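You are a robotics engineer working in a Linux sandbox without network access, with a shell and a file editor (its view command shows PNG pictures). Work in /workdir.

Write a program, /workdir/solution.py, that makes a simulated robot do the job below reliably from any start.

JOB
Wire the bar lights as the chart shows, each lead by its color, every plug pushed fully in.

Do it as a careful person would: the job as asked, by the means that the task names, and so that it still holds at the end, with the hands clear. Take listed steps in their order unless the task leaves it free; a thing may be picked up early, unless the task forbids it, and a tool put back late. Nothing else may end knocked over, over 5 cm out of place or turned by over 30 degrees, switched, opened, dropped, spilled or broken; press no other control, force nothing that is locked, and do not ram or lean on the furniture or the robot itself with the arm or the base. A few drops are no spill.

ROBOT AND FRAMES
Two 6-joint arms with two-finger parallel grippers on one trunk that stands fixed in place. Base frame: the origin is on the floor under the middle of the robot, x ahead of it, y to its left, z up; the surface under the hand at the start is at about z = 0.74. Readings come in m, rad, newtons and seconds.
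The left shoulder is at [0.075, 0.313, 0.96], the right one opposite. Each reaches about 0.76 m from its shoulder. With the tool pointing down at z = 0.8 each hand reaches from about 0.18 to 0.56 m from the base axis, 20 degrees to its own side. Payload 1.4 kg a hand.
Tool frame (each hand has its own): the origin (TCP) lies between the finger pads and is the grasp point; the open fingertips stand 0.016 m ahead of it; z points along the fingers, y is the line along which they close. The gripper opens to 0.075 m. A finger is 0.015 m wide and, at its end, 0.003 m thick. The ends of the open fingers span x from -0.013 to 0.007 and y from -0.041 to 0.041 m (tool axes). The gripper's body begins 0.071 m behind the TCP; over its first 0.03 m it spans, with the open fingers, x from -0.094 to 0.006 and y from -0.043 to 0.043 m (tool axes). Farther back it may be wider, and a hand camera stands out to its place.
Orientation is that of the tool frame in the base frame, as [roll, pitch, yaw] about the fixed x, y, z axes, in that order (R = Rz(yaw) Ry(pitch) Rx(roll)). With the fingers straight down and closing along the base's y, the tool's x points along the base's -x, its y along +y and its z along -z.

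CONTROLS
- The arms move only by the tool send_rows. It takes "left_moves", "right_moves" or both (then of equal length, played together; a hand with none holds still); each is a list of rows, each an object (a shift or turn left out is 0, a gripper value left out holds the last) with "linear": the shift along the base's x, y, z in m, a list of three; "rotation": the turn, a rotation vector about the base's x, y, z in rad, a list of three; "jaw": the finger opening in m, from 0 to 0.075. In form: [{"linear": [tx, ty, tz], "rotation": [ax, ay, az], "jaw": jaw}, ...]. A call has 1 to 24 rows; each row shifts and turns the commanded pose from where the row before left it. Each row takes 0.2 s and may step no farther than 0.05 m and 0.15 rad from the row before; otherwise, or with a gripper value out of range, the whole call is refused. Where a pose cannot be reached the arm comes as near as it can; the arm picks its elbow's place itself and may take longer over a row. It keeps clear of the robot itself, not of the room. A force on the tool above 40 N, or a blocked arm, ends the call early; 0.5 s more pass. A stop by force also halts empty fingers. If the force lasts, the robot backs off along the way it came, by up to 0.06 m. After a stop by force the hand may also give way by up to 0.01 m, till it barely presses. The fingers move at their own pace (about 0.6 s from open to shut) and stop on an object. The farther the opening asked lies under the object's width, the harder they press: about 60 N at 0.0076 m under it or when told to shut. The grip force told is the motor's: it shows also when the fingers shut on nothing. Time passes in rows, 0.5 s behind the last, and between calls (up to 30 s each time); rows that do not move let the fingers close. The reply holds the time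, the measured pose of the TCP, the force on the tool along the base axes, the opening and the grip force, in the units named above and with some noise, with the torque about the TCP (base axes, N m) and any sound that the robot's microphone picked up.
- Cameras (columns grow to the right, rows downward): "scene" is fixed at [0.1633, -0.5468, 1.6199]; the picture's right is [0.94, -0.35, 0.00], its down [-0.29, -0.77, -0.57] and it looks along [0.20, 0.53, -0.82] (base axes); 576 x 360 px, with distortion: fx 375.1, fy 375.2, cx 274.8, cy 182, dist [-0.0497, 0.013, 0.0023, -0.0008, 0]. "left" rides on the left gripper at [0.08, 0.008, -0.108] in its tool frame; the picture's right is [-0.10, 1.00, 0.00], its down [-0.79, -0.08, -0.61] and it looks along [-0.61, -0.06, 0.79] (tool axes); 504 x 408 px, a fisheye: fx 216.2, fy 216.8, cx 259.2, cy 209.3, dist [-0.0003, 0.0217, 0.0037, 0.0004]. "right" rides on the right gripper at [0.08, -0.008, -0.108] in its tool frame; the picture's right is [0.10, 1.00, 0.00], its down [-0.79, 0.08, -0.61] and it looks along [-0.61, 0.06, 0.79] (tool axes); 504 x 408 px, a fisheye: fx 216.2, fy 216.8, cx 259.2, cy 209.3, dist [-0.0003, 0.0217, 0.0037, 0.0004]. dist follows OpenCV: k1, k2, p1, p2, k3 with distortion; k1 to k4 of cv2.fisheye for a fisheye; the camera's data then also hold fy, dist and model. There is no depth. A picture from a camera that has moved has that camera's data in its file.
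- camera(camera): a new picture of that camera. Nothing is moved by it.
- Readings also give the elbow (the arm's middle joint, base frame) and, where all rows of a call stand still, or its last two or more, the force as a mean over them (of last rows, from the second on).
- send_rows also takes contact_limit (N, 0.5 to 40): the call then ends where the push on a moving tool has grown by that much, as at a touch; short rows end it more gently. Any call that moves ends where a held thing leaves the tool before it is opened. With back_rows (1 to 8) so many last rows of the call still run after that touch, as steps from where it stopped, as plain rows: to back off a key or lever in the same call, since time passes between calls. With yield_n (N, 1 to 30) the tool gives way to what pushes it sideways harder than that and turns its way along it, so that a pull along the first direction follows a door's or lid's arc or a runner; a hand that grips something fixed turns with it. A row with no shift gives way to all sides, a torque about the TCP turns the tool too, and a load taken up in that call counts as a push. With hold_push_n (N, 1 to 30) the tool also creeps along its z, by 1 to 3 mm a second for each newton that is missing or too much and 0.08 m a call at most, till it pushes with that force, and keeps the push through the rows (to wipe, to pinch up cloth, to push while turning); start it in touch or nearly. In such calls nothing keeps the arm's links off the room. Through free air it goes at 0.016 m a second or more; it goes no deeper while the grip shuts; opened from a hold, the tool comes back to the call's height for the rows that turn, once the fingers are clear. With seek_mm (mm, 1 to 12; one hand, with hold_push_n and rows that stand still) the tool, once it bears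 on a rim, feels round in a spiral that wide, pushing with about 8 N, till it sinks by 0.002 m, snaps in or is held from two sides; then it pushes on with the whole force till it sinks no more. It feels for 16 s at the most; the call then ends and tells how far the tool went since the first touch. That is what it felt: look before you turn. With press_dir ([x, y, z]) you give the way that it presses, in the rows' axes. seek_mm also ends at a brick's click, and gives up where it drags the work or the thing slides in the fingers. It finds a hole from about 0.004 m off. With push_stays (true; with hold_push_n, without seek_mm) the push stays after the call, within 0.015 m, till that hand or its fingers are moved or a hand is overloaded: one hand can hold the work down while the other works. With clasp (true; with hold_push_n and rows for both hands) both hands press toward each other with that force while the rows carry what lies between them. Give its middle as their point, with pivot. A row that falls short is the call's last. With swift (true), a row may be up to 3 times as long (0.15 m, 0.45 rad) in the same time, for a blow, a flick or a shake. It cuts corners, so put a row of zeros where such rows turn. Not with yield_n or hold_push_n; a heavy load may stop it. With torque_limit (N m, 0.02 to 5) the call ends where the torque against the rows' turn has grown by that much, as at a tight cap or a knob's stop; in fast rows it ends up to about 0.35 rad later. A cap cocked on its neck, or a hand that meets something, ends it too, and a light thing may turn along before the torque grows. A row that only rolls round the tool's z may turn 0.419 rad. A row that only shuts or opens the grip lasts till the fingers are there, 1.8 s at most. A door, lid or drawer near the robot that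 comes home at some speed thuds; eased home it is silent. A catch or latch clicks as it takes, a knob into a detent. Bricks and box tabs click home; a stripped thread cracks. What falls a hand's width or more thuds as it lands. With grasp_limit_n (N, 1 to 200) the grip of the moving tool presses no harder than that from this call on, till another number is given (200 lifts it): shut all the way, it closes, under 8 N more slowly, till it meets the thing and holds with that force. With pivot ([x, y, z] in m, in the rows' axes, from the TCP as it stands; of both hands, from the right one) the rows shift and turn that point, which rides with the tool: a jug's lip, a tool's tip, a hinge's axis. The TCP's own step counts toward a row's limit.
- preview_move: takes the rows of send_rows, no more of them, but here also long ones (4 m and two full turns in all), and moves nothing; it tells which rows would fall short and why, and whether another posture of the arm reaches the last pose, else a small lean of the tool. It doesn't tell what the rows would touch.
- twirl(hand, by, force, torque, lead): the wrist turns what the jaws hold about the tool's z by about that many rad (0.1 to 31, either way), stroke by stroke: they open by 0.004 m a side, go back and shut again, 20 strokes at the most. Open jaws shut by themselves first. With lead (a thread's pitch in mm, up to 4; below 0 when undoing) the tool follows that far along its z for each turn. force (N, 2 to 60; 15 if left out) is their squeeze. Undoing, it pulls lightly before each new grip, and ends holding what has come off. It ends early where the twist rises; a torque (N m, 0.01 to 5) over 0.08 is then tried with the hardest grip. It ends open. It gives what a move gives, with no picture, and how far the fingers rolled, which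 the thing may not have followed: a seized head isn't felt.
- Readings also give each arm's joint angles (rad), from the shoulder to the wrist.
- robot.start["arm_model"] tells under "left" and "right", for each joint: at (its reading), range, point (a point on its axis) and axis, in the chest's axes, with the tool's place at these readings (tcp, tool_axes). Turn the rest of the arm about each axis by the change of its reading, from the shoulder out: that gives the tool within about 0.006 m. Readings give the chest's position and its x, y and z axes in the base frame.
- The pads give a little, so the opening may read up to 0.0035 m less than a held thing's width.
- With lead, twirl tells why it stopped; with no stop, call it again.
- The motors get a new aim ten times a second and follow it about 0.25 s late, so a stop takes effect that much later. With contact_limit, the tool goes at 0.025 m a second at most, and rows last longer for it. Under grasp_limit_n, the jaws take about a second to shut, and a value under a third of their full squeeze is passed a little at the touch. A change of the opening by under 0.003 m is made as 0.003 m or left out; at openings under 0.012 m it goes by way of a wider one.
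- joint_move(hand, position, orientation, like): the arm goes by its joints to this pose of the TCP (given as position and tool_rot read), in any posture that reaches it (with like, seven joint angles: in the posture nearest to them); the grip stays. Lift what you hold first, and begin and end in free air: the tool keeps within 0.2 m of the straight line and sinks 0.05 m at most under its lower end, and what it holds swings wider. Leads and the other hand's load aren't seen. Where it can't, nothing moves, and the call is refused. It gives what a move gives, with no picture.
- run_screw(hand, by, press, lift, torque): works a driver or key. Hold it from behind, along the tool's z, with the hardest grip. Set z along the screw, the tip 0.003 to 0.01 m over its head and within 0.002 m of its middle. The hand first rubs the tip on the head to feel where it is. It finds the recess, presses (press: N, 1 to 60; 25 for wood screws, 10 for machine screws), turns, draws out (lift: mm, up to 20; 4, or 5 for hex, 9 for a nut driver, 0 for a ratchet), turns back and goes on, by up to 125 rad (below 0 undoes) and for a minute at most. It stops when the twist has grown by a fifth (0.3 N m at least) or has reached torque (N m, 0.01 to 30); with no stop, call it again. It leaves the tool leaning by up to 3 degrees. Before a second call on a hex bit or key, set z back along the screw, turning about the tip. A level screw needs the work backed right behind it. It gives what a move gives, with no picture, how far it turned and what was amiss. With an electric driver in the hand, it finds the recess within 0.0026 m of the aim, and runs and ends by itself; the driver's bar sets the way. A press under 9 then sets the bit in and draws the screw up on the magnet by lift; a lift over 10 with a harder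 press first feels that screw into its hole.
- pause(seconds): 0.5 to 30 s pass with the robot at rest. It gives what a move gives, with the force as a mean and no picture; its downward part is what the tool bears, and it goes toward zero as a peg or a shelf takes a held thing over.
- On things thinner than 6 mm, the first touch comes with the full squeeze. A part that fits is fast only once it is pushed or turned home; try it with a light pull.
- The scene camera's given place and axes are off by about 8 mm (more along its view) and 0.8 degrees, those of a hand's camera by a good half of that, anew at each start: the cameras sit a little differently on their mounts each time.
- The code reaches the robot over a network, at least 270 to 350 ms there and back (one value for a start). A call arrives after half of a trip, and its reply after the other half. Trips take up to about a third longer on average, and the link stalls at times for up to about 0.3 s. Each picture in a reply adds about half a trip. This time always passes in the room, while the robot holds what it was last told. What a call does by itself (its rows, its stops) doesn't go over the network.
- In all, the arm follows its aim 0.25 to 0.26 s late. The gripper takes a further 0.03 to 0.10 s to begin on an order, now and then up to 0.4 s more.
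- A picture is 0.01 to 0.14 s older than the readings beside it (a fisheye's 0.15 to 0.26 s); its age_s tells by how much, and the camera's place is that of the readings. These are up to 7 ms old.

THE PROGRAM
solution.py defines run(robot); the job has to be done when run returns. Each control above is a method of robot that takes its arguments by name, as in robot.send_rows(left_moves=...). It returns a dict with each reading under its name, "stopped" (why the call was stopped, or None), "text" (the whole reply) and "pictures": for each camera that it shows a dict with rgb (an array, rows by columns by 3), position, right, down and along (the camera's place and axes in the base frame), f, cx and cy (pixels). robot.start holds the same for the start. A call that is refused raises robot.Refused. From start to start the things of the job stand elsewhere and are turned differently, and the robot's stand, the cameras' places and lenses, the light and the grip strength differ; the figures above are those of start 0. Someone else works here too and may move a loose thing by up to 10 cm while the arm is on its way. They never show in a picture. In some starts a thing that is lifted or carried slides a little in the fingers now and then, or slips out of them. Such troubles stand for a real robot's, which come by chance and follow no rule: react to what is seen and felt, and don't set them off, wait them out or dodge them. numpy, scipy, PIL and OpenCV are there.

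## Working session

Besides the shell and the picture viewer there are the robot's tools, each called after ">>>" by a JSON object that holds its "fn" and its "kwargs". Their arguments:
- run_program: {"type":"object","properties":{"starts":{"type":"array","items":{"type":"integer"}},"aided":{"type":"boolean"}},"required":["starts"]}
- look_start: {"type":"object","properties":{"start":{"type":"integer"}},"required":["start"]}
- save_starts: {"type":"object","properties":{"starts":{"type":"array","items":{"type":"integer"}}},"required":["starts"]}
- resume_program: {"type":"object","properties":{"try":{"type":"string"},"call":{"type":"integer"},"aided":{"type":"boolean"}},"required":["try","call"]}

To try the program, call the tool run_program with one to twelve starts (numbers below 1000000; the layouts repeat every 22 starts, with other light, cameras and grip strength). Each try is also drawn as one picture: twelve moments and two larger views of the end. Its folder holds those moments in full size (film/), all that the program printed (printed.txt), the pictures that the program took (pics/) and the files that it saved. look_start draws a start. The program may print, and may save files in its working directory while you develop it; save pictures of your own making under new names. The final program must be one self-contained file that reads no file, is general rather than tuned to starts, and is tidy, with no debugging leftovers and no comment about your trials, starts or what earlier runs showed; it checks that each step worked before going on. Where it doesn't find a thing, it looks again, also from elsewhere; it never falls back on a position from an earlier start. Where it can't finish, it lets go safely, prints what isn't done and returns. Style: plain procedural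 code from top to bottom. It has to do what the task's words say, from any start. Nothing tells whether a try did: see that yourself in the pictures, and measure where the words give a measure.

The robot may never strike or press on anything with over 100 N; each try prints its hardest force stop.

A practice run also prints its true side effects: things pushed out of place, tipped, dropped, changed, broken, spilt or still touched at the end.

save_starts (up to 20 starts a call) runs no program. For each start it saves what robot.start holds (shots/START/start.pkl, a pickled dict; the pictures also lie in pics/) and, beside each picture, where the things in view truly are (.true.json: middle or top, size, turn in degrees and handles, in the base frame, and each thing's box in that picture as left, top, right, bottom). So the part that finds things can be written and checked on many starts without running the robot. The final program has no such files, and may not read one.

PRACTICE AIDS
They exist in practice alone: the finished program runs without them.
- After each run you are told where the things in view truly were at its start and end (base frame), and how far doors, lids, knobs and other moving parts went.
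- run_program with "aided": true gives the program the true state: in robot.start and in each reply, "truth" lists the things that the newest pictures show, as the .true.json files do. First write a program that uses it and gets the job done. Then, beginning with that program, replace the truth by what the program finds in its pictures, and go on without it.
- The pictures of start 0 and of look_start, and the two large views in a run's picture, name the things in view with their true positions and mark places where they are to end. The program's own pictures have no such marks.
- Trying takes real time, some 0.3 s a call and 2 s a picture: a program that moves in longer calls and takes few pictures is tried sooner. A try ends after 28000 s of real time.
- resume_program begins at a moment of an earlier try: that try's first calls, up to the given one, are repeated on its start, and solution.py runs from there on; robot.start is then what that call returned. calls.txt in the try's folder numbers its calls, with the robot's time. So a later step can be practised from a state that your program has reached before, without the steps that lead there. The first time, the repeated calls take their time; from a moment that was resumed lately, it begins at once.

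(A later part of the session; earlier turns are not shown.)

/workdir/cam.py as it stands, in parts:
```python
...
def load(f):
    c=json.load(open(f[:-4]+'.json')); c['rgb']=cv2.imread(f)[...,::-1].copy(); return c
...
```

View /workdir/v/a.png

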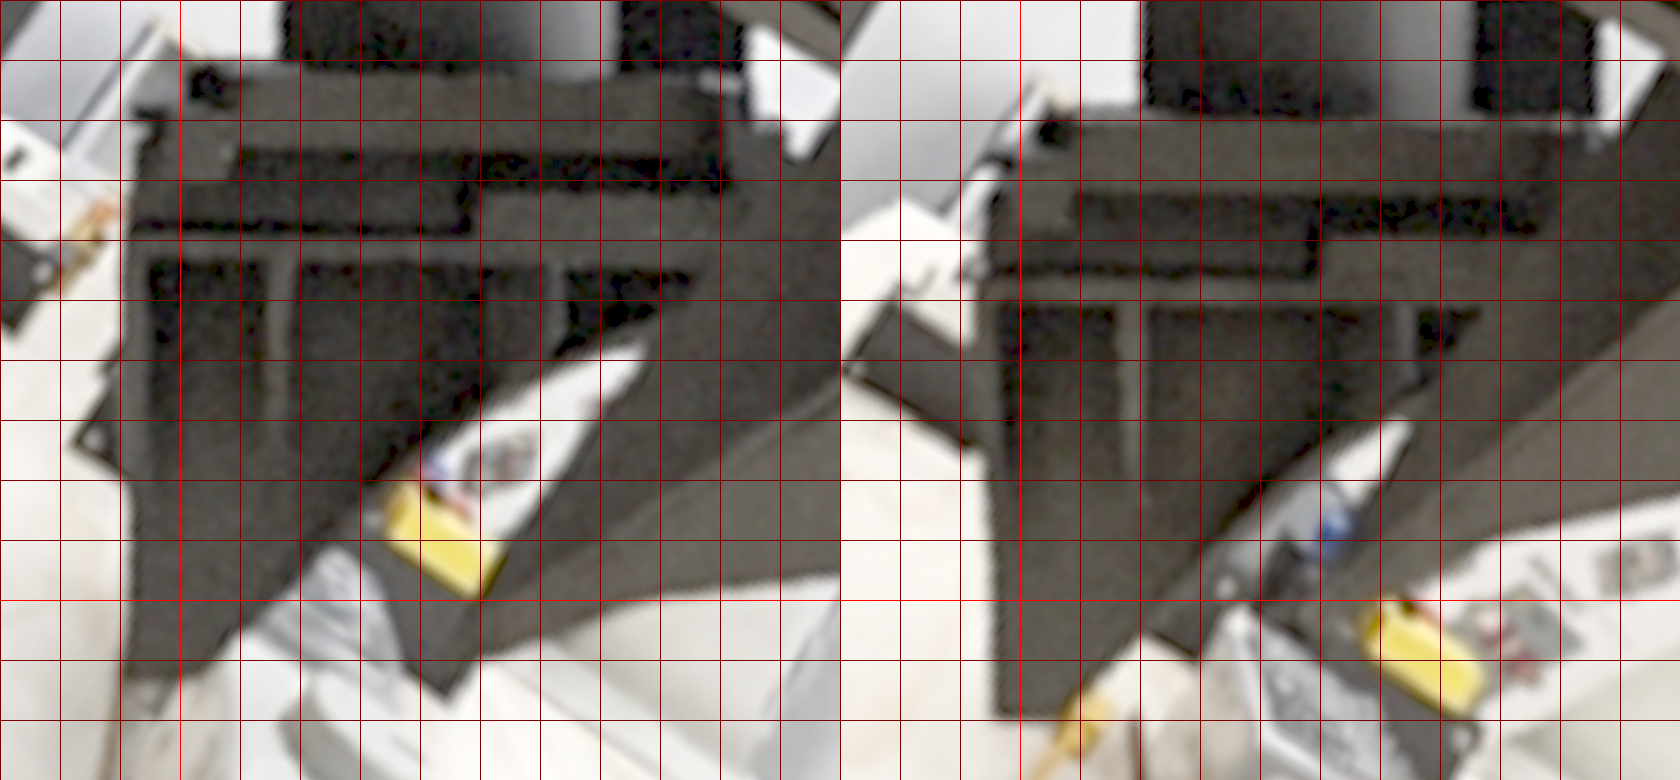

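View /workdir/v/b.png

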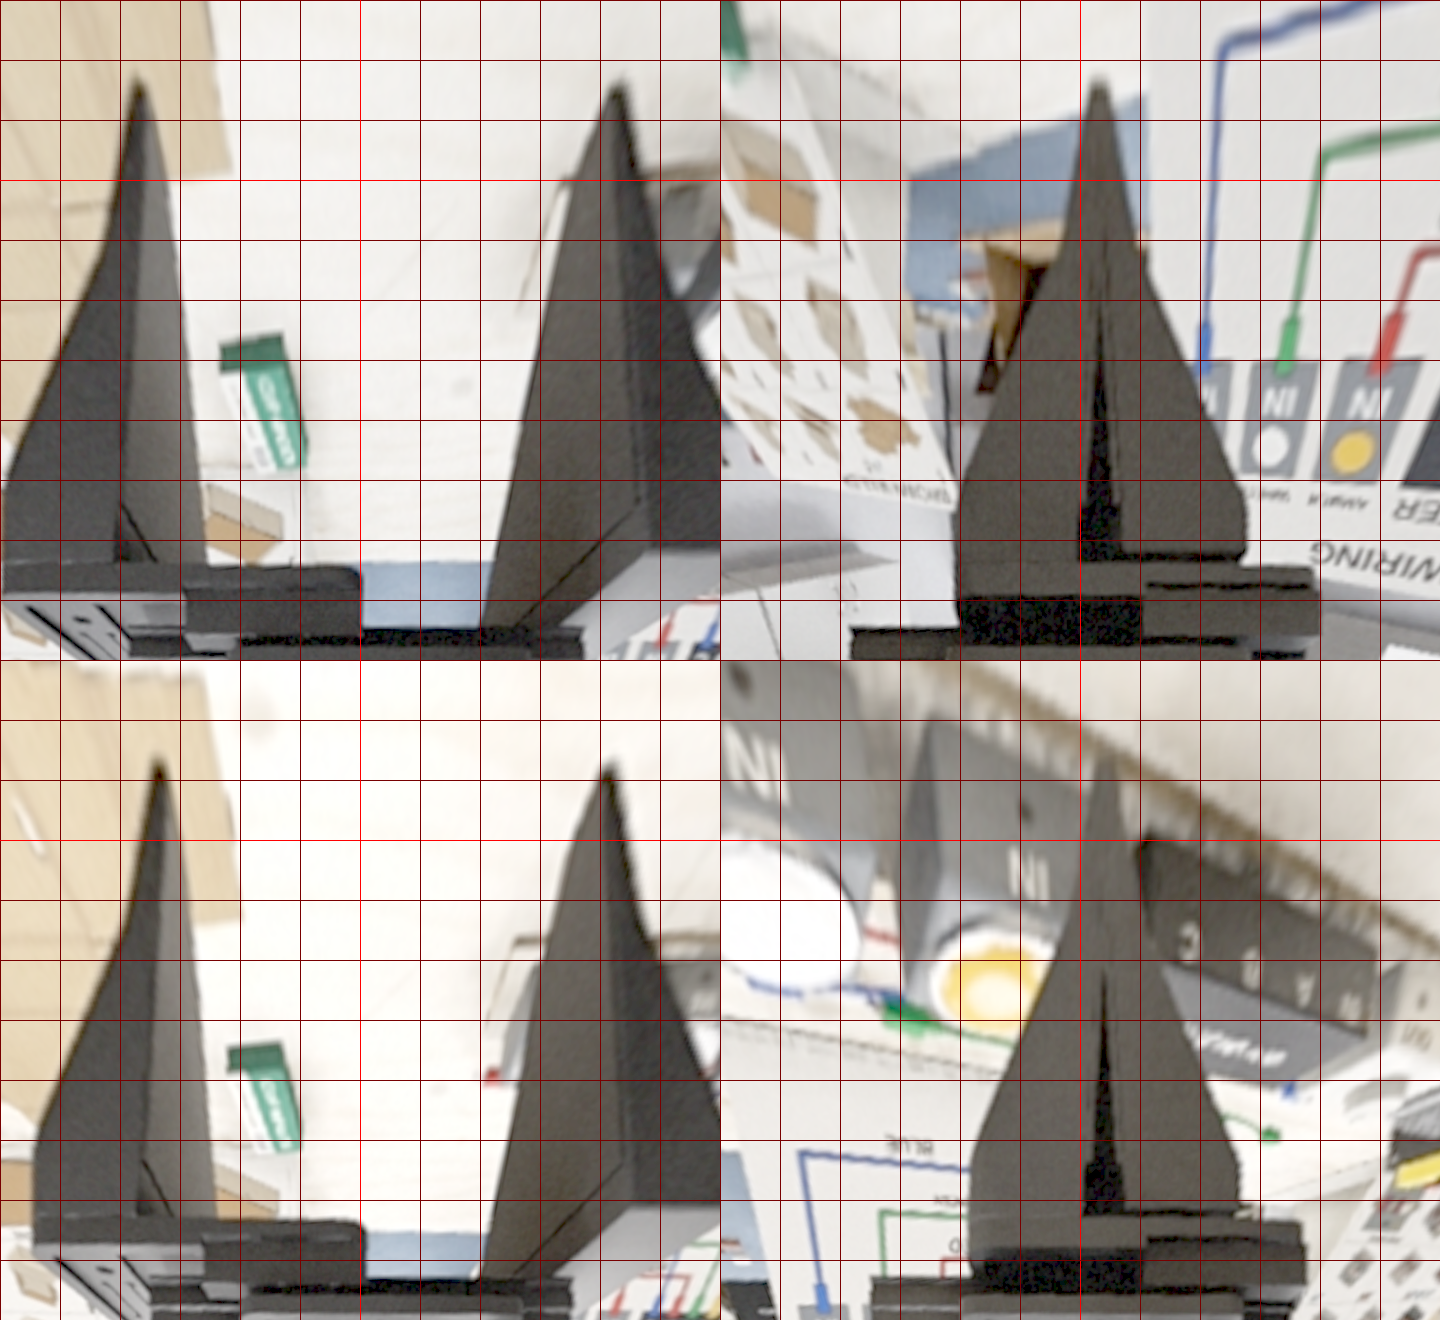

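```bash
cd /workdir; ls; cat build.sh; cat kin.py; cat mv.py; cat cam.py
```

```text
anch.pkl
ba0.pkl
ba0.py
bar.py
build.sh
caldata.pkl
cam.py
e1.py
kin.py
mont.py
mv.py
pics
plug.py
poses.pkl
poses2.pkl
poses3.pkl
rect.py
rect2.py
runs
shots
solution.py
start0
t1.py
t2.py
t3.py
t4.py
t5.py
t6.py
t7.py
t8.py
t9.py
v
#!/bin/bash
# concatenates the given parts into solution.py, dropping local imports
cat "$@" | grep -v -E '^from (kin|cam|bar|mont|mv|core) import' > solution.py
python3 -c "import solution"
import numpy as np, pickle
from scipy.spatial.transform import Rotation as Rot
J=[0,1,3,4,5,6]
def rotv(w):
    a=np.linalg.norm(w)
    if a<1e-12: return np.eye(3)
    k=w/a; K=np.array([[0,-k[2],k[1]],[k[2],0,-k[0]],[-k[1],k[0],0]])
    return np.eye(3)+np.sin(a)*K+(1-np.cos(a))*K@K
def logr(R): return Rot.from_matrix(R).as_rotvec()
def model(start,h):
    m=start['arm_model'][h]
    c=np.array(start['chest position'])
    ax=np.array(m['axis'])[J]; ax/=np.linalg.norm(ax,axis=1)[:,None]
    U,_,V=np.linalg.svd(np.array(m['tool_axes']).T)
    return dict(at=np.array(m['at'])[J],rng=np.array(m['range'])[J],pt=np.array(m['point'])[J]+c,ax=ax,tcp=np.array(m['tcp'])+c,R=U@V)
def fk(m,q):
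    R=np.eye(3);t=np.zeros(3);A=[];P=[]
    for i in range(6):
        A.append(R@m['ax'][i]);P.append(R@m['pt'][i]+t)
        Q=rotv(m['ax'][i]*(q[i]-m['at'][i]))
        t=R@(m['pt'][i]-Q@m['pt'][i])+t;R=R@Q
    p=R@m['tcp']+t
    A=np.array(A);P=np.array(P)
    return p,R@m['R'],np.vstack([np.cross(A,p-P).T,A.T])
def ik(m,p,R,q):
    q=q.copy()
    for it in range(60):
        a,B,Jm=fk(m,q)
        e=np.r_[p-a,0.2*logr(R@B.T)];Jm[3:]*=0.2
        if np.linalg.norm(e)<2e-5:break
        dq=np.linalg.solve(Jm.T@Jm+1e-5*np.eye(6),Jm.T@e)
        dq*=min(1,0.4/np.abs(dq).max())
        q=np.clip(q+dq,m['rng'][:,0],m['rng'][:,1])
    return q,np.linalg.norm(e)
def pose(r,h):
    return np.array(r[h+'_position']), Rot.from_euler('xyz',r[h+'_tool_rot']).as_matrix()
def tool(yaw=0,pitch=0,roll=0):
    return Rot.from_euler('xyz',[roll,-pitch,yaw],degrees=True).as_matrix()@np.diag([-1.,1,-1])
from kin import *
LOG=[]
ARM={}
def setup(robot):
    for h in ('left','right'):
        m=model(robot.start,h);m['q']=m['at'].copy();m['cmd']=m['at'].copy();ARM[h]=m
    LOG.append(('start',robot.start))
def note(r):
    for h,m in ARM.items():
        m['q']=ik(m,*pose(r,h),np.array(r[h+'_joint angles'])[J])[0]
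    ex=[l for l in r['text'].split('\n') if not l.startswith(('left_','right_','chest','time','left joints','right joints'))]
    if ex or r['stopped']: print('  !',r['stopped'],ex)
    LOG.append(('move',r,{h:ARM[h]['cmd'].copy() for h in ARM}))
    return r
def goq(robot,h,q1,jaw=None,v=1.,**kw):
    m=ARM[h];q0=m['cmd']
    n=1
    while True:
        ps=[fk(m,q0+(q1-q0)*k/n)[:2] for k in range(n+1)]
        st=[(b[0]-a[0],logr(b[1]@a[1].T)) for a,b in zip(ps,ps[1:])]
        big=max(max(np.linalg.norm(d)/.04,np.linalg.norm(w)/.14) for d,w in st)/v
        if big<=1:break
        n=max(n+1,int(n*big))
    rows=[dict(linear=list(d),rotation=list(w),**({} if jaw is None else {'jaw':jaw})) for d,w in st]
    m['cmd']=q1
    for i in range(0,n,24): r=note(robot.send_rows(**{h+'_moves':rows[i:i+24]},**kw))
    return r
def go(robot,h,p,R,jaw=None,v=1.,**kw):
    m=ARM[h];q,e=ik(m,np.array(p,float),R,m['cmd'])
    if e>1e-3 or (np.minimum(q-m['rng'][:,0],m['rng'][:,1]-q)<.02).any(): print('unreachable',h,p);return None
    return goq(robot,h,q,jaw,v,**kw)
def snap(robot,h):
    r=robot.camera(camera=h);c=r['pictures'][h]
    LOG.append(('pic',h,dict(c),{k:ARM[k]['q'].copy() for k in ARM},r.get('truth')))
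    return c
import numpy as np, cv2, json
from kin import rotv, logr
def load(f):
    c=json.load(open(f[:-4]+'.json')); c['rgb']=cv2.imread(f)[...,::-1].copy(); return c
def campose(c):
    U,_,V=np.linalg.svd(np.array([c['right'],c['down'],c['along']]).T)
    T=np.eye(4);T[:3,:3]=U@V;T[:3,3]=c['position'];return T
def proj(c,T,P):
    Q=(np.asarray(P,float)-T[:3,3])@T[:3,:3]
    k=c['dist']
    if c['model']=='fisheye':
        r=np.hypot(Q[...,0],Q[...,1])+1e-12;t=np.arctan2(r,Q[...,2]);t2=t*t
        s=t*(1+t2*(k[0]+t2*(k[1]+t2*(k[2]+t2*k[3]))))/r
        x,y=Q[...,0]*s,Q[...,1]*s
    else:
        a,b=Q[...,0]/Q[...,2],Q[...,1]/Q[...,2];r2=a*a+b*b
        s=1+r2*(k[0]+r2*(k[1]+r2*k[4]))
        x=a*s+2*k[2]*a*b+k[3]*(r2+2*a*a);y=b*s+k[2]*(r2+2*b*b)+2*k[3]*a*b
    return np.stack([c['f']*x+c['cx'],c['fy']*y+c['cy']],-1)
def rays(c,T,uv):
    uv=np.asarray(uv,float);k=c['dist']
    x=(uv[...,0]-c['cx'])/c['f'];y=(uv[...,1]-c['cy'])/c['fy']
    d=np.hypot(x,y)+1e-12;t=d.copy()
    for i in range(12):
        t2=t*t;t=d/(1+t2*(k[0]+t2*(k[1]+t2*(k[2]+t2*k[3]))))
    return np.stack([x/d*np.sin(t),y/d*np.sin(t),np.cos(t)],-1)@T[:3,:3].T
def nudge(T,x):
    N=T.copy();N[:3,:3]=rotv(x[3:6])@T[:3,:3];N[:3,3]+=x[:3];return N
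def sample(im,uv):
    return cv2.remap(im,uv[...,0].astype(np.float32),uv[...,1].astype(np.float32),cv2.INTER_CUBIC)
```

```bash
cd /workdir; cat bar.py; cat plug.py; cat mont.py; cat e1.py
```

```text
import numpy as np, cv2
from cam import *
MM=0.001
G=dict(dr=.255,dm=.158,sp=.021,am=-.106,wh=-.1865,bl=-.267,hole=.025,lab=.040,board=.012,ledge=.005,top=.0505,depth=.0545,half=.31,textx=.0285,ds=.02,ss=.036,lampx=.0285,lampz=.0545,lampw=.029,spw=.075,tickx=.038,tickz=.06)
def arc(u,v,ru,rv,a,b):
    t=np.radians(np.linspace(a,b,17));return list(zip(u+ru*np.cos(t),v+rv*np.sin(t)))
STROKES={'IN':[[(-5.6,-4.2),(-5.6,4.2)],[(-1.6,-4.2),(-1.6,4.2),(5.4,-4.2),(5.4,4.2)]],
 'OUT':[arc(-9.3,0,4,4.3,0,360),[(-2,4.2)]+arc(1.1,-1.3,3.1,3,180,360)+[(4.2,4.2)],[(7.3,4.2),(13.6,4.2)],[(10.4,4.2),(10.4,-4.2)]],
 'A':[[(-3.7,-4.2),(0,4.3),(3.7,-4.2)],[(-2.5,-1.9),(2.5,-1.9)]],
 'B':[[(-3.2,.2)]+arc(1,2.2,2.1,2,-90,90)+[(-3.2,4.2),(-3.2,-4.2)]+arc(1.2,-2,2.3,2.2,-90,90)],
 'C':[arc(.1,0,3.9,4.3,40,320)]}
def draw(w,h,strokes,pen):
    im=np.zeros((h*8,w*8),np.uint8)
    for s in strokes:
        cv2.polylines(im,[np.int32([((u+w/2)*8,(h/2-v)*8) for u,v in s])],False,255,int(pen*8))
    return cv2.resize(np.float32(im)/255,(w*2,h*2),interpolation=cv2.INTER_AREA)
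def sockets(G):
    return [('OUT',G['dr'],-1),('IN',G['dm']+G['ds'],-1),('OUT',G['dm']-G['ds'],-1)]+[(n,G['sp']+(1.5-i)*G['ss'],1) for i,n in enumerate(['IN','A','B','C'])]+[('IN',G[k],1) for k in ('am','wh','bl')]
def boxes(G):
    B=[([0,y-w,0],[G['depth'],y+w,G['top']]) for y,w in [(G['dr'],.035),(G['dm'],.04),(G['sp'],G['spw']),(G['am'],G['lampw']),(G['wh'],G['lampw']),(G['bl'],G['lampw'])]]
    return np.array(B+[([-G['ledge'],-G['half'],0],[G['depth']+G['ledge'],G['half'],G['board']])])
X,Y,Z=np.eye(3)
def marks(G):
    """name, centre, right, up, pattern (2 px/mm), is line"""
    M=[]
    for i,(n,y,s) in enumerate(sockets(G)):
        M.append((f'label{i}',np.array([0,y,G['lab']]),-Y,Z,s*draw({'IN':22,'OUT':34}.get(n,18),15,STROKES[n],2),False))
        if 3<=i<=6: t=draw(14,14,[arc(0,0,3.6,3.6,0,360)],1.3)-0.3*draw(14,14,[[(0,0),(0,0)]],5.5)
        else: t=-draw(14,14,[[(0,0),(0,0)]],6)
        M.append((f'hole{i}',np.array([0,y,G['hole']]),-Y,Z,t,False))
    for y in np.arange(-.29,.3,.029):
        M.append(('strip',np.array([-G['ledge'],y,G['board']/2]),-Y,Z,-draw(16,22,[[(-20,0),(20,0)]],12),True))
    step=draw(16,10,[[(-20,-10),(20,-10)]],20)
    for y in [G['sp']+d for d in (-.054,-.018,.018,.054)]+[G[k] for k in ('am','wh','bl')]:
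        M.append(('foot',np.array([0,y,G['board']]),-Y,Z,step[2:-2],True))
    for d in (-.054,-.018,.018,.054):
        M.append(('rear',np.array([G['depth'],G['sp']+d,G['top']]),-Y,X,-step,True))
    M.append(('text',np.array([G['textx'],G['sp'],G['top']]),-Y,X,draw(104,24,[[(-40,0),(40,0)]],9),False))
    for k in ('am','bl'):
        M.append(('lamp',np.array([G['lampx'],G[k],G['lampz']]),-Y,X,draw(58,58,[[(0,0),(0,0)]],46)*(1 if k=='am' else -1),False))
    return M
def hidden(eye,P,B):
    d=P-eye
    with np.errstate(divide='ignore',invalid='ignore'):
        a=(B[:,0]+.001-eye)/d[...,None,:];b=(B[:,1]-.001-eye)/d[...,None,:]
    t0=np.minimum(a,b).max(-1);t1=np.maximum(a,b).min(-1)
    return ((t0<t1)&(t0<1)&(t0>0)).any(-1)
def channels(c):
    if 'grey' not in c:
        f=np.float32(c['rgb'])/255
        c['grey']=f.mean(2);c['warm']=(f[...,0]-f[...,2])/(f[...,0]+f[...,2]+.1)
    return c['grey'],c['warm']
def inview(c,uv,m=3):
    h,w=c['rgb'].shape[:2]
    return (uv[...,0]>m)&(uv[...,0]<w-m)&(uv[...,1]>m)&(uv[...,1]<h-m)&(np.hypot(uv[...,0]-c['cx'],uv[...,1]-c['cy'])<243)
def peak(a,b,c): return 0.5*(a-c)/min(a-2*b+c,-1e-9)
def match(c,T,M,B,px):
    grey,warm=channels(c);out=[]
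    for k,(name,C,U,V,t,line) in enumerate(M):
        h,w=t.shape
        pts=C+np.array([[0,0],[1,0],[0,1],[-w/5,0],[w/5,0],[0,-h/5],[0,h/5]])@np.array([U,V])*MM
        uv=proj(c,T,pts)
        view=T[:3,3]-C
        if np.cross(U,V)@view/np.linalg.norm(view)<.2 or not inview(c,uv).all() or hidden(T[:3,3],pts[[0,3,4]],B).any(): continue
        Jm=(uv[1:3]-uv[0]).T;Ji=np.linalg.inv(Jm);foot=np.linalg.norm(Ji,axis=1)
        if name[:4] in('labe','hole') and foot.max()>4.2: continue
        ru,rv=np.int32(np.clip(2*px*foot,3,50));ru*=not line
        u,v=np.meshgrid((np.arange(w+2*ru)-(w-1)/2-ru)/2,-(np.arange(h+2*rv)-(h-1)/2-rv)/2)
        patch=sample(warm if name=='lamp' else grey,proj(c,T,C+(u[...,None]*U+v[...,None]*V)*MM))
        tb=cv2.GaussianBlur(t,(0,0),1.6*foot[0],sigmaY=1.6*foot[1],borderType=cv2.BORDER_REPLICATE)
        s=cv2.matchTemplate(patch,tb,cv2.TM_CCOEFF_NORMED)
        i,j=np.unravel_index(s.argmax(),s.shape)
        if s[i,j]<(.8 if line else .65) or i in(0,2*rv) or (not line and j in(0,2*ru)):continue
        dv=-(i-rv+peak(*s[i-1:i+2,j]))/2;du=0 if line else (j-ru+peak(*s[i,j-1:j+2]))/2
        W=np.eye(2)
        if line: W=np.array([Ji[1]/foot[1],[0,0]])
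        W=W*{'labe':1,'hole':.8,'stri':.4,'foot':.5,'rear':.5,'text':.5,'lamp':.25}[name[:4]]
        out.append((k,C,proj(c,T,C+(du*U+dv*V)*MM),W,s[i,j]))
    return out
def solve(c,T,T0,out,prior,scale):
    P=np.array([o[1] for o in out]);uv=np.array([o[2] for o in out]);W=np.array([o[3] for o in out])
    def res(T): return np.einsum('nij,nj->ni',W,proj(c,T,P)-uv)
    for it in range(8):
        r=res(T);Jm=np.stack([(res(nudge(T,e*1e-5))-r).ravel()/1e-5 for e in np.eye(6)],1)
        w=np.repeat(1/(1+(r**2).sum(1)/scale**2),2)/.2**2
        d=np.r_[T[:3,3]-T0[:3,3],logr(T[:3,:3]@T0[:3,:3].T)]
        H=Jm.T@(w[:,None]*Jm)
        T=nudge(T,-np.linalg.solve(H+np.diag(prior**-2.),Jm.T@(w*r.ravel())+d/prior**2))
    return T,np.linalg.norm(res(T),axis=1),H
def refine(c,T,M,B,radii=(8,4,2.5)):
    T0=T
    for px in radii:
        out=match(c,T,M,B,px)
        if len(out)<6:return None
        T,r,H=solve(c,T,T0,out,np.array([.02]*3+[.06]*3),px/6)
    good=[o for o,e in zip(out,r) if e<.7]
    return T,good,r,H
def swatches(G):
    P=[];V=[]
    for y in np.arange(-.33,.331,.01):
        unit=[i for i,b in enumerate(boxes(G)[:6]) if b[0,1]+.003<y<b[1,1]-.003]
        P+=[[-.02,y,0]];V+=[(.85,0)]
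        if abs(y)<.305: P+=[[-.008,y,.004]];V+=[(.4,.1)]
        for i in unit:
            P+=[[0,y,.014],[0,y,.028]];V+=[([.55,.75,.15,.3,.3,.3][i],0)]*2
            for x in (.008,.02,.034,.046):
                lamp=i>2 and np.hypot(x-.027,y-[G['am'],G['wh'],G['bl']][i-3])<.022
                P+=[[x,y,.052 if lamp else .048]];V+=[[(.6,.6),(.85,0),(.55,-.5)][i-3] if lamp else ([.6,.85,.2,.45,.45,.45][i],0)]
    return np.array(P),np.array(V)
def score(c,Ts,P,V,ims):
    Q=np.einsum('knj,kji->kni',P[None]-Ts[:,None,:3,3],Ts[:,:3,:3])
    uv=proj(c,np.eye(4),Q);ok=inview(c,uv)*1.
    if 'free' in c: ok*=sample(c['free'],uv)>.5
    tot=0;n=ok.sum(1,keepdims=True)+1
    for k,im in enumerate(ims):
        a=sample(im,uv);b=V[None,:,k]
        a=(a-(a*ok).sum(1,keepdims=True)/n)*ok;b=(b-(b*ok).sum(1,keepdims=True)/n)*ok
        tot=tot+(1,.5)[k]*(a*b).sum(1)/np.sqrt((a*a).sum(1)*(b*b).sum(1)+1)
    return tot*np.sqrt(n[:,0]/len(P))
def coarse(c,T,P,V,spread,rng):
    from scipy.spatial.transform import Rotation as Rot
    ims=[cv2.GaussianBlur(i,(0,0),1.5) for i in channels(c)]
    mean=np.zeros(6);cov=np.diag(spread**2)
    for it in range(14):
        x=rng.multivariate_normal(mean,cov,500 if it<2 else 200)
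        Ts=np.tile(T,(len(x),1,1));Ts[:,:3,3]+=x[:,:3];Ts[:,:3,:3]=Rot.from_rotvec(x[:,3:]).as_matrix()@T[:3,:3]
        s=score(c,Ts,P,V,ims)-.004*((x/spread)**2).sum(1)
        e=x[np.argsort(-s)[:20]];mean=e.mean(0);cov=.75*np.cov(e.T)*1.3+.25*cov
    return nudge(T,mean),s.max()
def overlay(c,T,G,good=(),z=2):
    im=cv2.resize(c['rgb'][...,::-1],None,fx=z,fy=z,interpolation=cv2.INTER_CUBIC)
    for b in boxes(G):
        for ax in range(3):
            for i in range(2):
                for j in range(2):
                    p=np.zeros((30,3));p[:,ax]=np.linspace(b[0,ax],b[1,ax],30);p[:,(ax+1)%3]=b[i,(ax+1)%3];p[:,(ax+2)%3]=b[j,(ax+2)%3]
                    for u in proj(c,T,p[~hidden(T[:3,3],p,boxes(G))]): cv2.circle(im,tuple(np.int32(np.round((u+.5)*z-.5))),0,(255,0,255),-1)
    for o in good: cv2.circle(im,tuple(np.int32(np.round((o[2]+.5)*z-.5))),2,(0,255,0),-1)
    return im
from bar import *
from scipy.optimize import least_squares
BODY=np.array([[x,y*a,z*b] for x in(-.0125,.0125) for y in(-1,1) for z in(-1,1) for a,b in((.006,.005),(.005,.006))])
ring=np.array([[0,np.cos(t),np.sin(t)] for t in np.linspace(0,2*np.pi,12,endpoint=False)])
BOOT=np.r_[ring*.004-[.0125,0,0],ring*.003-[.023,0,0]]
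def tint(c,colour):
    f=np.float32(c['rgb'])
    g=f.mean(2);white=np.median(f[:170,120:400][g[:170,120:400]>=np.percentile(g[:170,120:400],60)],0)
    r,g,b=(f/white).transpose(2,0,1)
    if colour=='black': return np.clip((.7-np.maximum(np.maximum(r,g),b))/.45,0,1)
    if colour=='yellow': a=(np.minimum(r,g*1.25)-b)/(r+.15)/.62
    if colour=='red': a=(r-np.maximum(g*1.3,b))/(r+.15)/.6
    if colour=='green': a=(g-np.maximum(r,b))/(g+.15)/.4
    if colour=='blue': a=(b-np.maximum(r,g))/(b+.15)/.5
    return np.clip(a,0,1)
def outline(uv,px):
    h=uv[cv2.convexHull(np.float32(uv),returnPoints=False)[:,0]]
    e=np.roll(h,-1,0)-h;n=np.stack([e[:,1],-e[:,0]],1);n/=np.linalg.norm(n,axis=1)[:,None]+1e-12
    return (px@n.T-(h*n).sum(1)).max(1)
def shape(c,T,F,px):
    return np.minimum(*[outline(proj(c,T,p@F[:3,:3].T+F[:3,3]),px) for p in(BODY,BOOT)])
def flat(x):
    F=np.eye(4);F[:3,:3]=rotv(np.array([0,0,x[2]]));F[:3,3]=[x[0],x[1],.006];return F
def fit_flat(c,T,a,x):
    for band in (6,3):
        u=np.int32(proj(c,T,flat(x)[:3,3]));px=np.mgrid[-50:51,-50:51].reshape(2,-1).T+u
        px=px[inview(c,px)];px=px[np.abs(shape(c,T,flat(x),px))<band]
        if len(px)<50:return None
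        v=a[px[:,1],px[:,0]]
        s=least_squares(lambda x:1/(1+np.exp(np.clip(shape(c,T,flat(x),px)/(band/6),-30,30)))-v,x,x_scale=[.001,.001,.05],loss='soft_l1',f_scale=.3,max_nfev=12)
        x=s.x
    return x,np.sqrt(np.mean(s.fun**2))
import sys,cv2,numpy as np
def mont(files,cols=3,scale=1.0,out='v/a.png',crop=None):
    ims=[]
    for f in files:
        im=cv2.imread(f) if isinstance(f,str) else f
        if crop: im=im[crop[1]:crop[3],crop[0]:crop[2]]
        if scale!=1: im=cv2.resize(im,None,fx=scale,fy=scale,interpolation=cv2.INTER_CUBIC)
        im=im.copy()
        if isinstance(f,str): cv2.putText(im,f.split('/')[-1][:-4],(3,14),0,0.5,(255,0,255),1)
        ims.append(im)
    H=max(i.shape[0] for i in ims);W=max(i.shape[1] for i in ims)
    ims=[cv2.copyMakeBorder(i,0,H-i.shape[0],0,W-i.shape[1],0) for i in ims]
    while len(ims)%cols: ims.append(np.zeros_like(ims[0]))
    cv2.imwrite(out,np.vstack([np.hstack(ims[i:i+cols]) for i in range(0,len(ims),cols)]))
if __name__=='__main__':
    mont(sys.argv[3:],int(sys.argv[1]),float(sys.argv[2]))
from mv import *
def run(robot):
    setup(robot);rng=np.random.default_rng(int(robot.start['pictures']['scene']['position'][0]*1e4)%1000)
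    go(robot,'left',[.28,.42,.98],tool(),0.075);go(robot,'right',[.28,-.42,.98],tool(),0.075)
    for h,s in (('left',1),('right',-1)):
        snap(robot,h)
        go(robot,h,[.36,s*.25,.92],tool(0,10),0.0);snap(robot,h)
        k=0
        while k<16:
            p=[rng.uniform(.36,.48),s*rng.uniform(-.05,.3),rng.uniform(.83,.93)];a=rng.uniform(-60,60)-s*15;R=tool(a,rng.uniform(0,45),rng.uniform(-15,15))
            if (np.array(p)+R@[.08,0,-.108])[0]>.39: continue
            q,e=ik(ARM[h],np.array(p),R,ARM[h]['cmd'])
            if e>1e-3 or abs(q[3])>1.5 or abs(q[5])>2 or q[2]<.3: continue
            if min(fk(ARM[h],ARM[h]['cmd']+(q-ARM[h]['cmd'])*t)[0][2] for t in np.linspace(0,1,9))<.82: continue
            goq(robot,h,q);snap(robot,h);k+=1
        go(robot,h,[.30,s*.35,.98],tool(),0.012)
    go(robot,'left',[.37,.08,.83],tool(),0.012)
    go(robot,'right',[.36,-.1,.9],tool(60,30),0.075)
    go(robot,'right',[.41,0,.87],tool(85,45),0.075);snap(robot,'right')
    go(robot,'left',[.43,.08,.83],tool(0,35),0.012);snap(robot,'right');snap(robot,'left');snap(robot,'scene')
    pickle.dump(LOG,open('log.pkl','wb'))
```

```bash
cd /workdir; ls start0/pics shots/0 shots/0/pics runs runs/006_start3; python3 -c "
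import json
d=json.load(open('shots/0/pics/'+[f for f in __import__('os').listdir('shots/0/pics') if 'scene.true' in f][0]))
print(json.dumps(d)[:5000])"; cat t8.py; cat t9.py
```

```text
runs:
002_start1
004_start0
005_start0
005_start22
006_start15
006_start25
006_start3
006_start7

runs/006_start3:
calls.txt
film
film.png
log.pkl
pics
printed.txt
solution.py

shots/0:
pics
start.pkl

shots/0/pics:
000_left.json
000_left.png
000_left.true.json
000_right.json
000_right.png
000_right.true.json
000_scene.json
000_scene.png
000_scene.true.json

start0/pics:
000_left.json
000_left.png
000_right.json
000_right.png
000_scene.json
000_scene.png
{"time_s": 0.0, "things": [{"name": "black lead", "centre": [0.344, 0.192, 0.743], "corners": [[0.345, 0.363, 0.746], [0.345, 0.363, 0.746], [0.343, 0.021, 0.746], [0.343, 0.021, 0.746]], "top_z": 0.746, "box": [226, 103, 261, 183]}, {"name": "black plug", "centre": [0.345, 0.384, 0.746], "size": [0.012, 0.012, 0.046], "yaw": -31.0, "tilt": 90, "foot_top_z": [0.74, 0.752], "box": [222, 94, 228, 103]}, {"name": "black plug", "centre": [0.343, 0.001, 0.746], "size": [0.012, 0.012, 0.046], "yaw": -9.0, "tilt": 90, "foot_top_z": [0.74, 0.752], "box": [259, 183, 267, 196]}, {"name": "yellow lead", "centre": [0.41, 0.105, 0.743], "corners": [[0.401, 0.276, 0.746], [0.401, 0.276, 0.746], [0.419, -0.066, 0.746], [0.419, -0.066, 0.746]], "top_z": 0.746, "box": [251, 116, 298, 200]}, {"name": "yellow plug", "centre": [0.4, 0.296, 0.746], "size": [0.012, 0.012, 0.046], "yaw": -36.0, "tilt": 90, "foot_top_z": [0.74, 0.752], "box": [246, 107, 252, 117]}, {"name": "yellow plug", "centre": [0.421, -0.087, 0.746], "size": [0.012, 0.012, 0.046], "yaw": -55.0, "tilt": 90, "foot_top_z": [0.74, 0.752], "box": [297, 199, 305, 214]}, {"name": "green lead",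 "centre": [0.568, 0.192, 0.744], "corners": [[0.568, 0.362, 0.746], [0.568, 0.362, 0.746], [0.588, 0.023, 0.746], [0.588, 0.023, 0.746]], "top_z": 0.746, "box": [289, 87, 339, 158]}, {"name": "green plug", "centre": [0.572, 0.383, 0.746], "size": [0.012, 0.012, 0.046], "yaw": -104.0, "tilt": 90, "foot_top_z": [0.74, 0.752], "box": [286, 78, 290, 87]}, {"name": "green plug", "centre": [0.592, 0.002, 0.746], "size": [0.012, 0.012, 0.046], "yaw": -80.0, "tilt": 89, "foot_top_z": [0.74, 0.752], "box": [339, 158, 349, 170]}, {"name": "red lead", "centre": [0.577, 0.119, 0.743], "corners": [[0.584, 0.288, 0.746], [0.548, -0.049, 0.746], [0.548, -0.049, 0.746], [0.584, 0.288, 0.746]], "top_z": 0.746, "box": [302, 100, 338, 180]}, {"name": "red plug", "centre": [0.581, 0.308, 0.746], "size": [0.012, 0.012, 0.046], "yaw": -172.0, "tilt": 90, "foot_top_z": [0.74, 0.752], "box": [296, 91, 304, 100]}, {"name": "red plug", "centre": [0.544, -0.069, 0.746], "size": [0.012, 0.012, 0.046], "yaw": 7.0, "tilt": 90, "foot_top_z": [0.74, 0.752], "box": [337, 180, 343, 194]}, {"name": "blue lead", "centre": [0.618, 0.089, 0.743], "corners": [[0.619, 0.26, 0.746], [0.619, 0.26, 0.746], [0.618, -0.082, 0.746], [0.618, -0.082, 0.746]], "top_z": 0.746, "box": [315, 103, 366, 183]}, {"name": "blue plug", "centre": [0.619, 0.28, 0.746], "size": [0.012, 0.012, 0.046], "yaw": 13.0, "tilt": 90, "foot_top_z": [0.74, 0.752], "box": [310, 94, 317, 103]}, {"name": "blue plug", "centre": [0.618, -0.103, 0.746], "size": [0.012, 0.012, 0.046], "yaw": 11.0, "tilt": 90, "foot_top_z": [0.74, 0.752], "box": [365, 183, 373, 196]}, {"name": "brown mailer left front ear", "centre": [0.327, -0.493, 0.741], "handles": [[0.331, -0.476, 0.741]], "moves": "turns", "axis": [1.0, 0.0, 0.0], "pivot": [0.325, -0.515, 0.741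], "now": -0.0, "shut_open": [90.0, 0.0], "box": [326, 363, 346, 376]}]}
from cam import *; from kin import *
import pickle,sys
from scipy.optimize import least_squares
np.set_printoptions(precision=1,suppress=True,linewidth=220)
DATA=pickle.load(open('caldata.pkl','rb'))
def K(w):
    Z=np.zeros(len(w));return np.stack([Z,-w[:,2],w[:,1],w[:,2],Z,-w[:,0],-w[:,1],w[:,0],Z],1).reshape(-1,3,3)
def fkn(m,Q,dp,da):
    n=len(Q);R=np.tile(np.eye(3),(n,1,1));t=np.zeros((n,3))
    for i in range(6):
        a=m['ax'][i]+da[i];a=a/np.linalg.norm(a);p=m['pt'][i]+dp[i]
        M=Rot.from_rotvec(a*(Q[:,i]-m['at'][i])[:,None]).as_matrix();t=np.einsum('nij,nj->ni',R,p-M@p)+t;R=R@M
    return R@m['tcp']+t,R@m['R']
SZ=dict(off=6,mount=6,sag=6,back=6,bt=3,br=3,gain=6,pts=18,axes=18,gsign=6,ecc=12)
SD=dict(off=.06,mount=.01,sag=.01,back=.005,bt=.02,br=.02,gain=.02,pts=.005,axes=.01,gsign=.01,ecc=.01)
def err(x,m,mount,D,use):
    p={k:np.zeros(n) for k,n in SZ.items()};i=0
    for k in use:p[k]=x[i:i+SZ[k]]*SD[k];i+=SZ[k]
    Q,T,W,tau,sg=D
    a,R=fkn(m,Q+p['off']+p['sag']*tau+p['back']*sg+p['gain']*(Q-[0,.7,1.4,.7,1.57,0])+p['gsign']*np.tanh(tau/.1)+p['ecc'][:6]*np.sin(2*Q)+p['ecc'][6:]*np.cos(2*Q),p['pts'].reshape(6,3),p['axes'].reshape(6,3))
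    M=nudge(mount,p['mount']);a=a+R@M[:3,3];R=R@M[:3,:3]
    a=a+p['bt']+np.cross(p['br'],a-[.45,0,.75]);R=rotv(p['br'])@R
    return np.c_[T[:,:3,3]-a,Rot.from_matrix(T[:,:3,:3]@R.transpose(0,2,1)).as_rotvec()],p
b=['off','mount','bt']
for use in (b,b+['br'],b+['back'],b+['sag'],b+['gsign'],b+['pts'],b+['back','sag'],b+['back','gsign'],b+['back','pts'],b+['back','axes'],b+['back','gain'],b+['back','ecc'],b+['back','sag','br','gsign']):
    o=[];ps=[]
    for k,(m,mount,D) in DATA.items():
        D=[np.array(d) for d in zip(*D)]
        s=least_squares(lambda x:np.r_[np.einsum('nij,nj->ni',D[2],err(x,m,mount,D,use)[0]).ravel()/2,x],np.zeros(sum(SZ[k] for k in use)))
        n=len(D[0])*6;o.append(2*np.sqrt(np.mean(s.fun[:n]**2)));ps.append(err(s.x,m,mount,D,use)[1])
    print(use[3:],np.array(o))
    if use[3:] in(['back','sag','br','gsign'],):
        for k in use: print(k);print(np.array([p[k] for p in ps])*1e3)
from plug import *; from kin import *; from mont import mont
import pickle
np.set_printoptions(precision=4,suppress=True,linewidth=220)
PS,g=pickle.load(open('poses3.pkl','rb'))
def T4(p,R):T=np.eye(4);T[:3,:3]=R;T[:3,3]=p;return T
ims=[]
for s in (7,15):
    L=pickle.load(open(f'runs/006_start{s}/log.pkl','rb'));S=L[0][1]
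    mount={h:np.linalg.inv(T4(*pose(S,h)))@campose(S['pictures'][h]) for h in('left','right')}
    (_,i,Tr),(_,j,Tl)=[p for p in PS if p[0]==s][-2:]
    F=Tl@np.linalg.inv(mount['left']);c=L[i][2]
    Xg,Zg=np.meshgrid(.03-np.arange(840)/6000,-.1+np.arange(780)/6000)
    im=sample(c['rgb'][...,::-1],proj(c,Tr,np.stack([Xg,Xg*0-.008,Zg],-1)@F[:3,:3].T+F[:3,3]));im=np.uint8(255*(im/255.)**.45)
    for k in range(0,840,60):cv2.line(im,(k,0),(k,780),(0,0,255 if k==180 else 120),1);cv2.line(im,(0,k),(840,k),(0,0,255 if k==600 else 120),1)
    ims.append(im)
print(mount)
mont(ims,2)
ims=[]
for s in (7,15):
  L=pickle.load(open(f'runs/006_start{s}/log.pkl','rb'));P=[e for e in L if e[0]=='pic']
  for k,w in((18,.075),(21,0)):
    c=P[k][2];h=P[k][1]
    Yg,Zg=np.meshgrid(-.06+np.arange(720)/6000,.03-np.arange(660)/6000)
    im=sample(c['rgb'][...,::-1],proj(c,mount[h],np.stack([Yg*0+.005,Yg,Zg],-1)));im=np.uint8(255*(im/255.)**.45)
    for k in range(0,840,60):cv2.line(im,(k,0),(k,780),(0,0,255 if k==360 else 120),1);cv2.line(im,(0,k),(840,k),(0,0,255 if k==180 else 120),1)
    ims.append(im)
mont(ims,2,1,'v/b.png')
```

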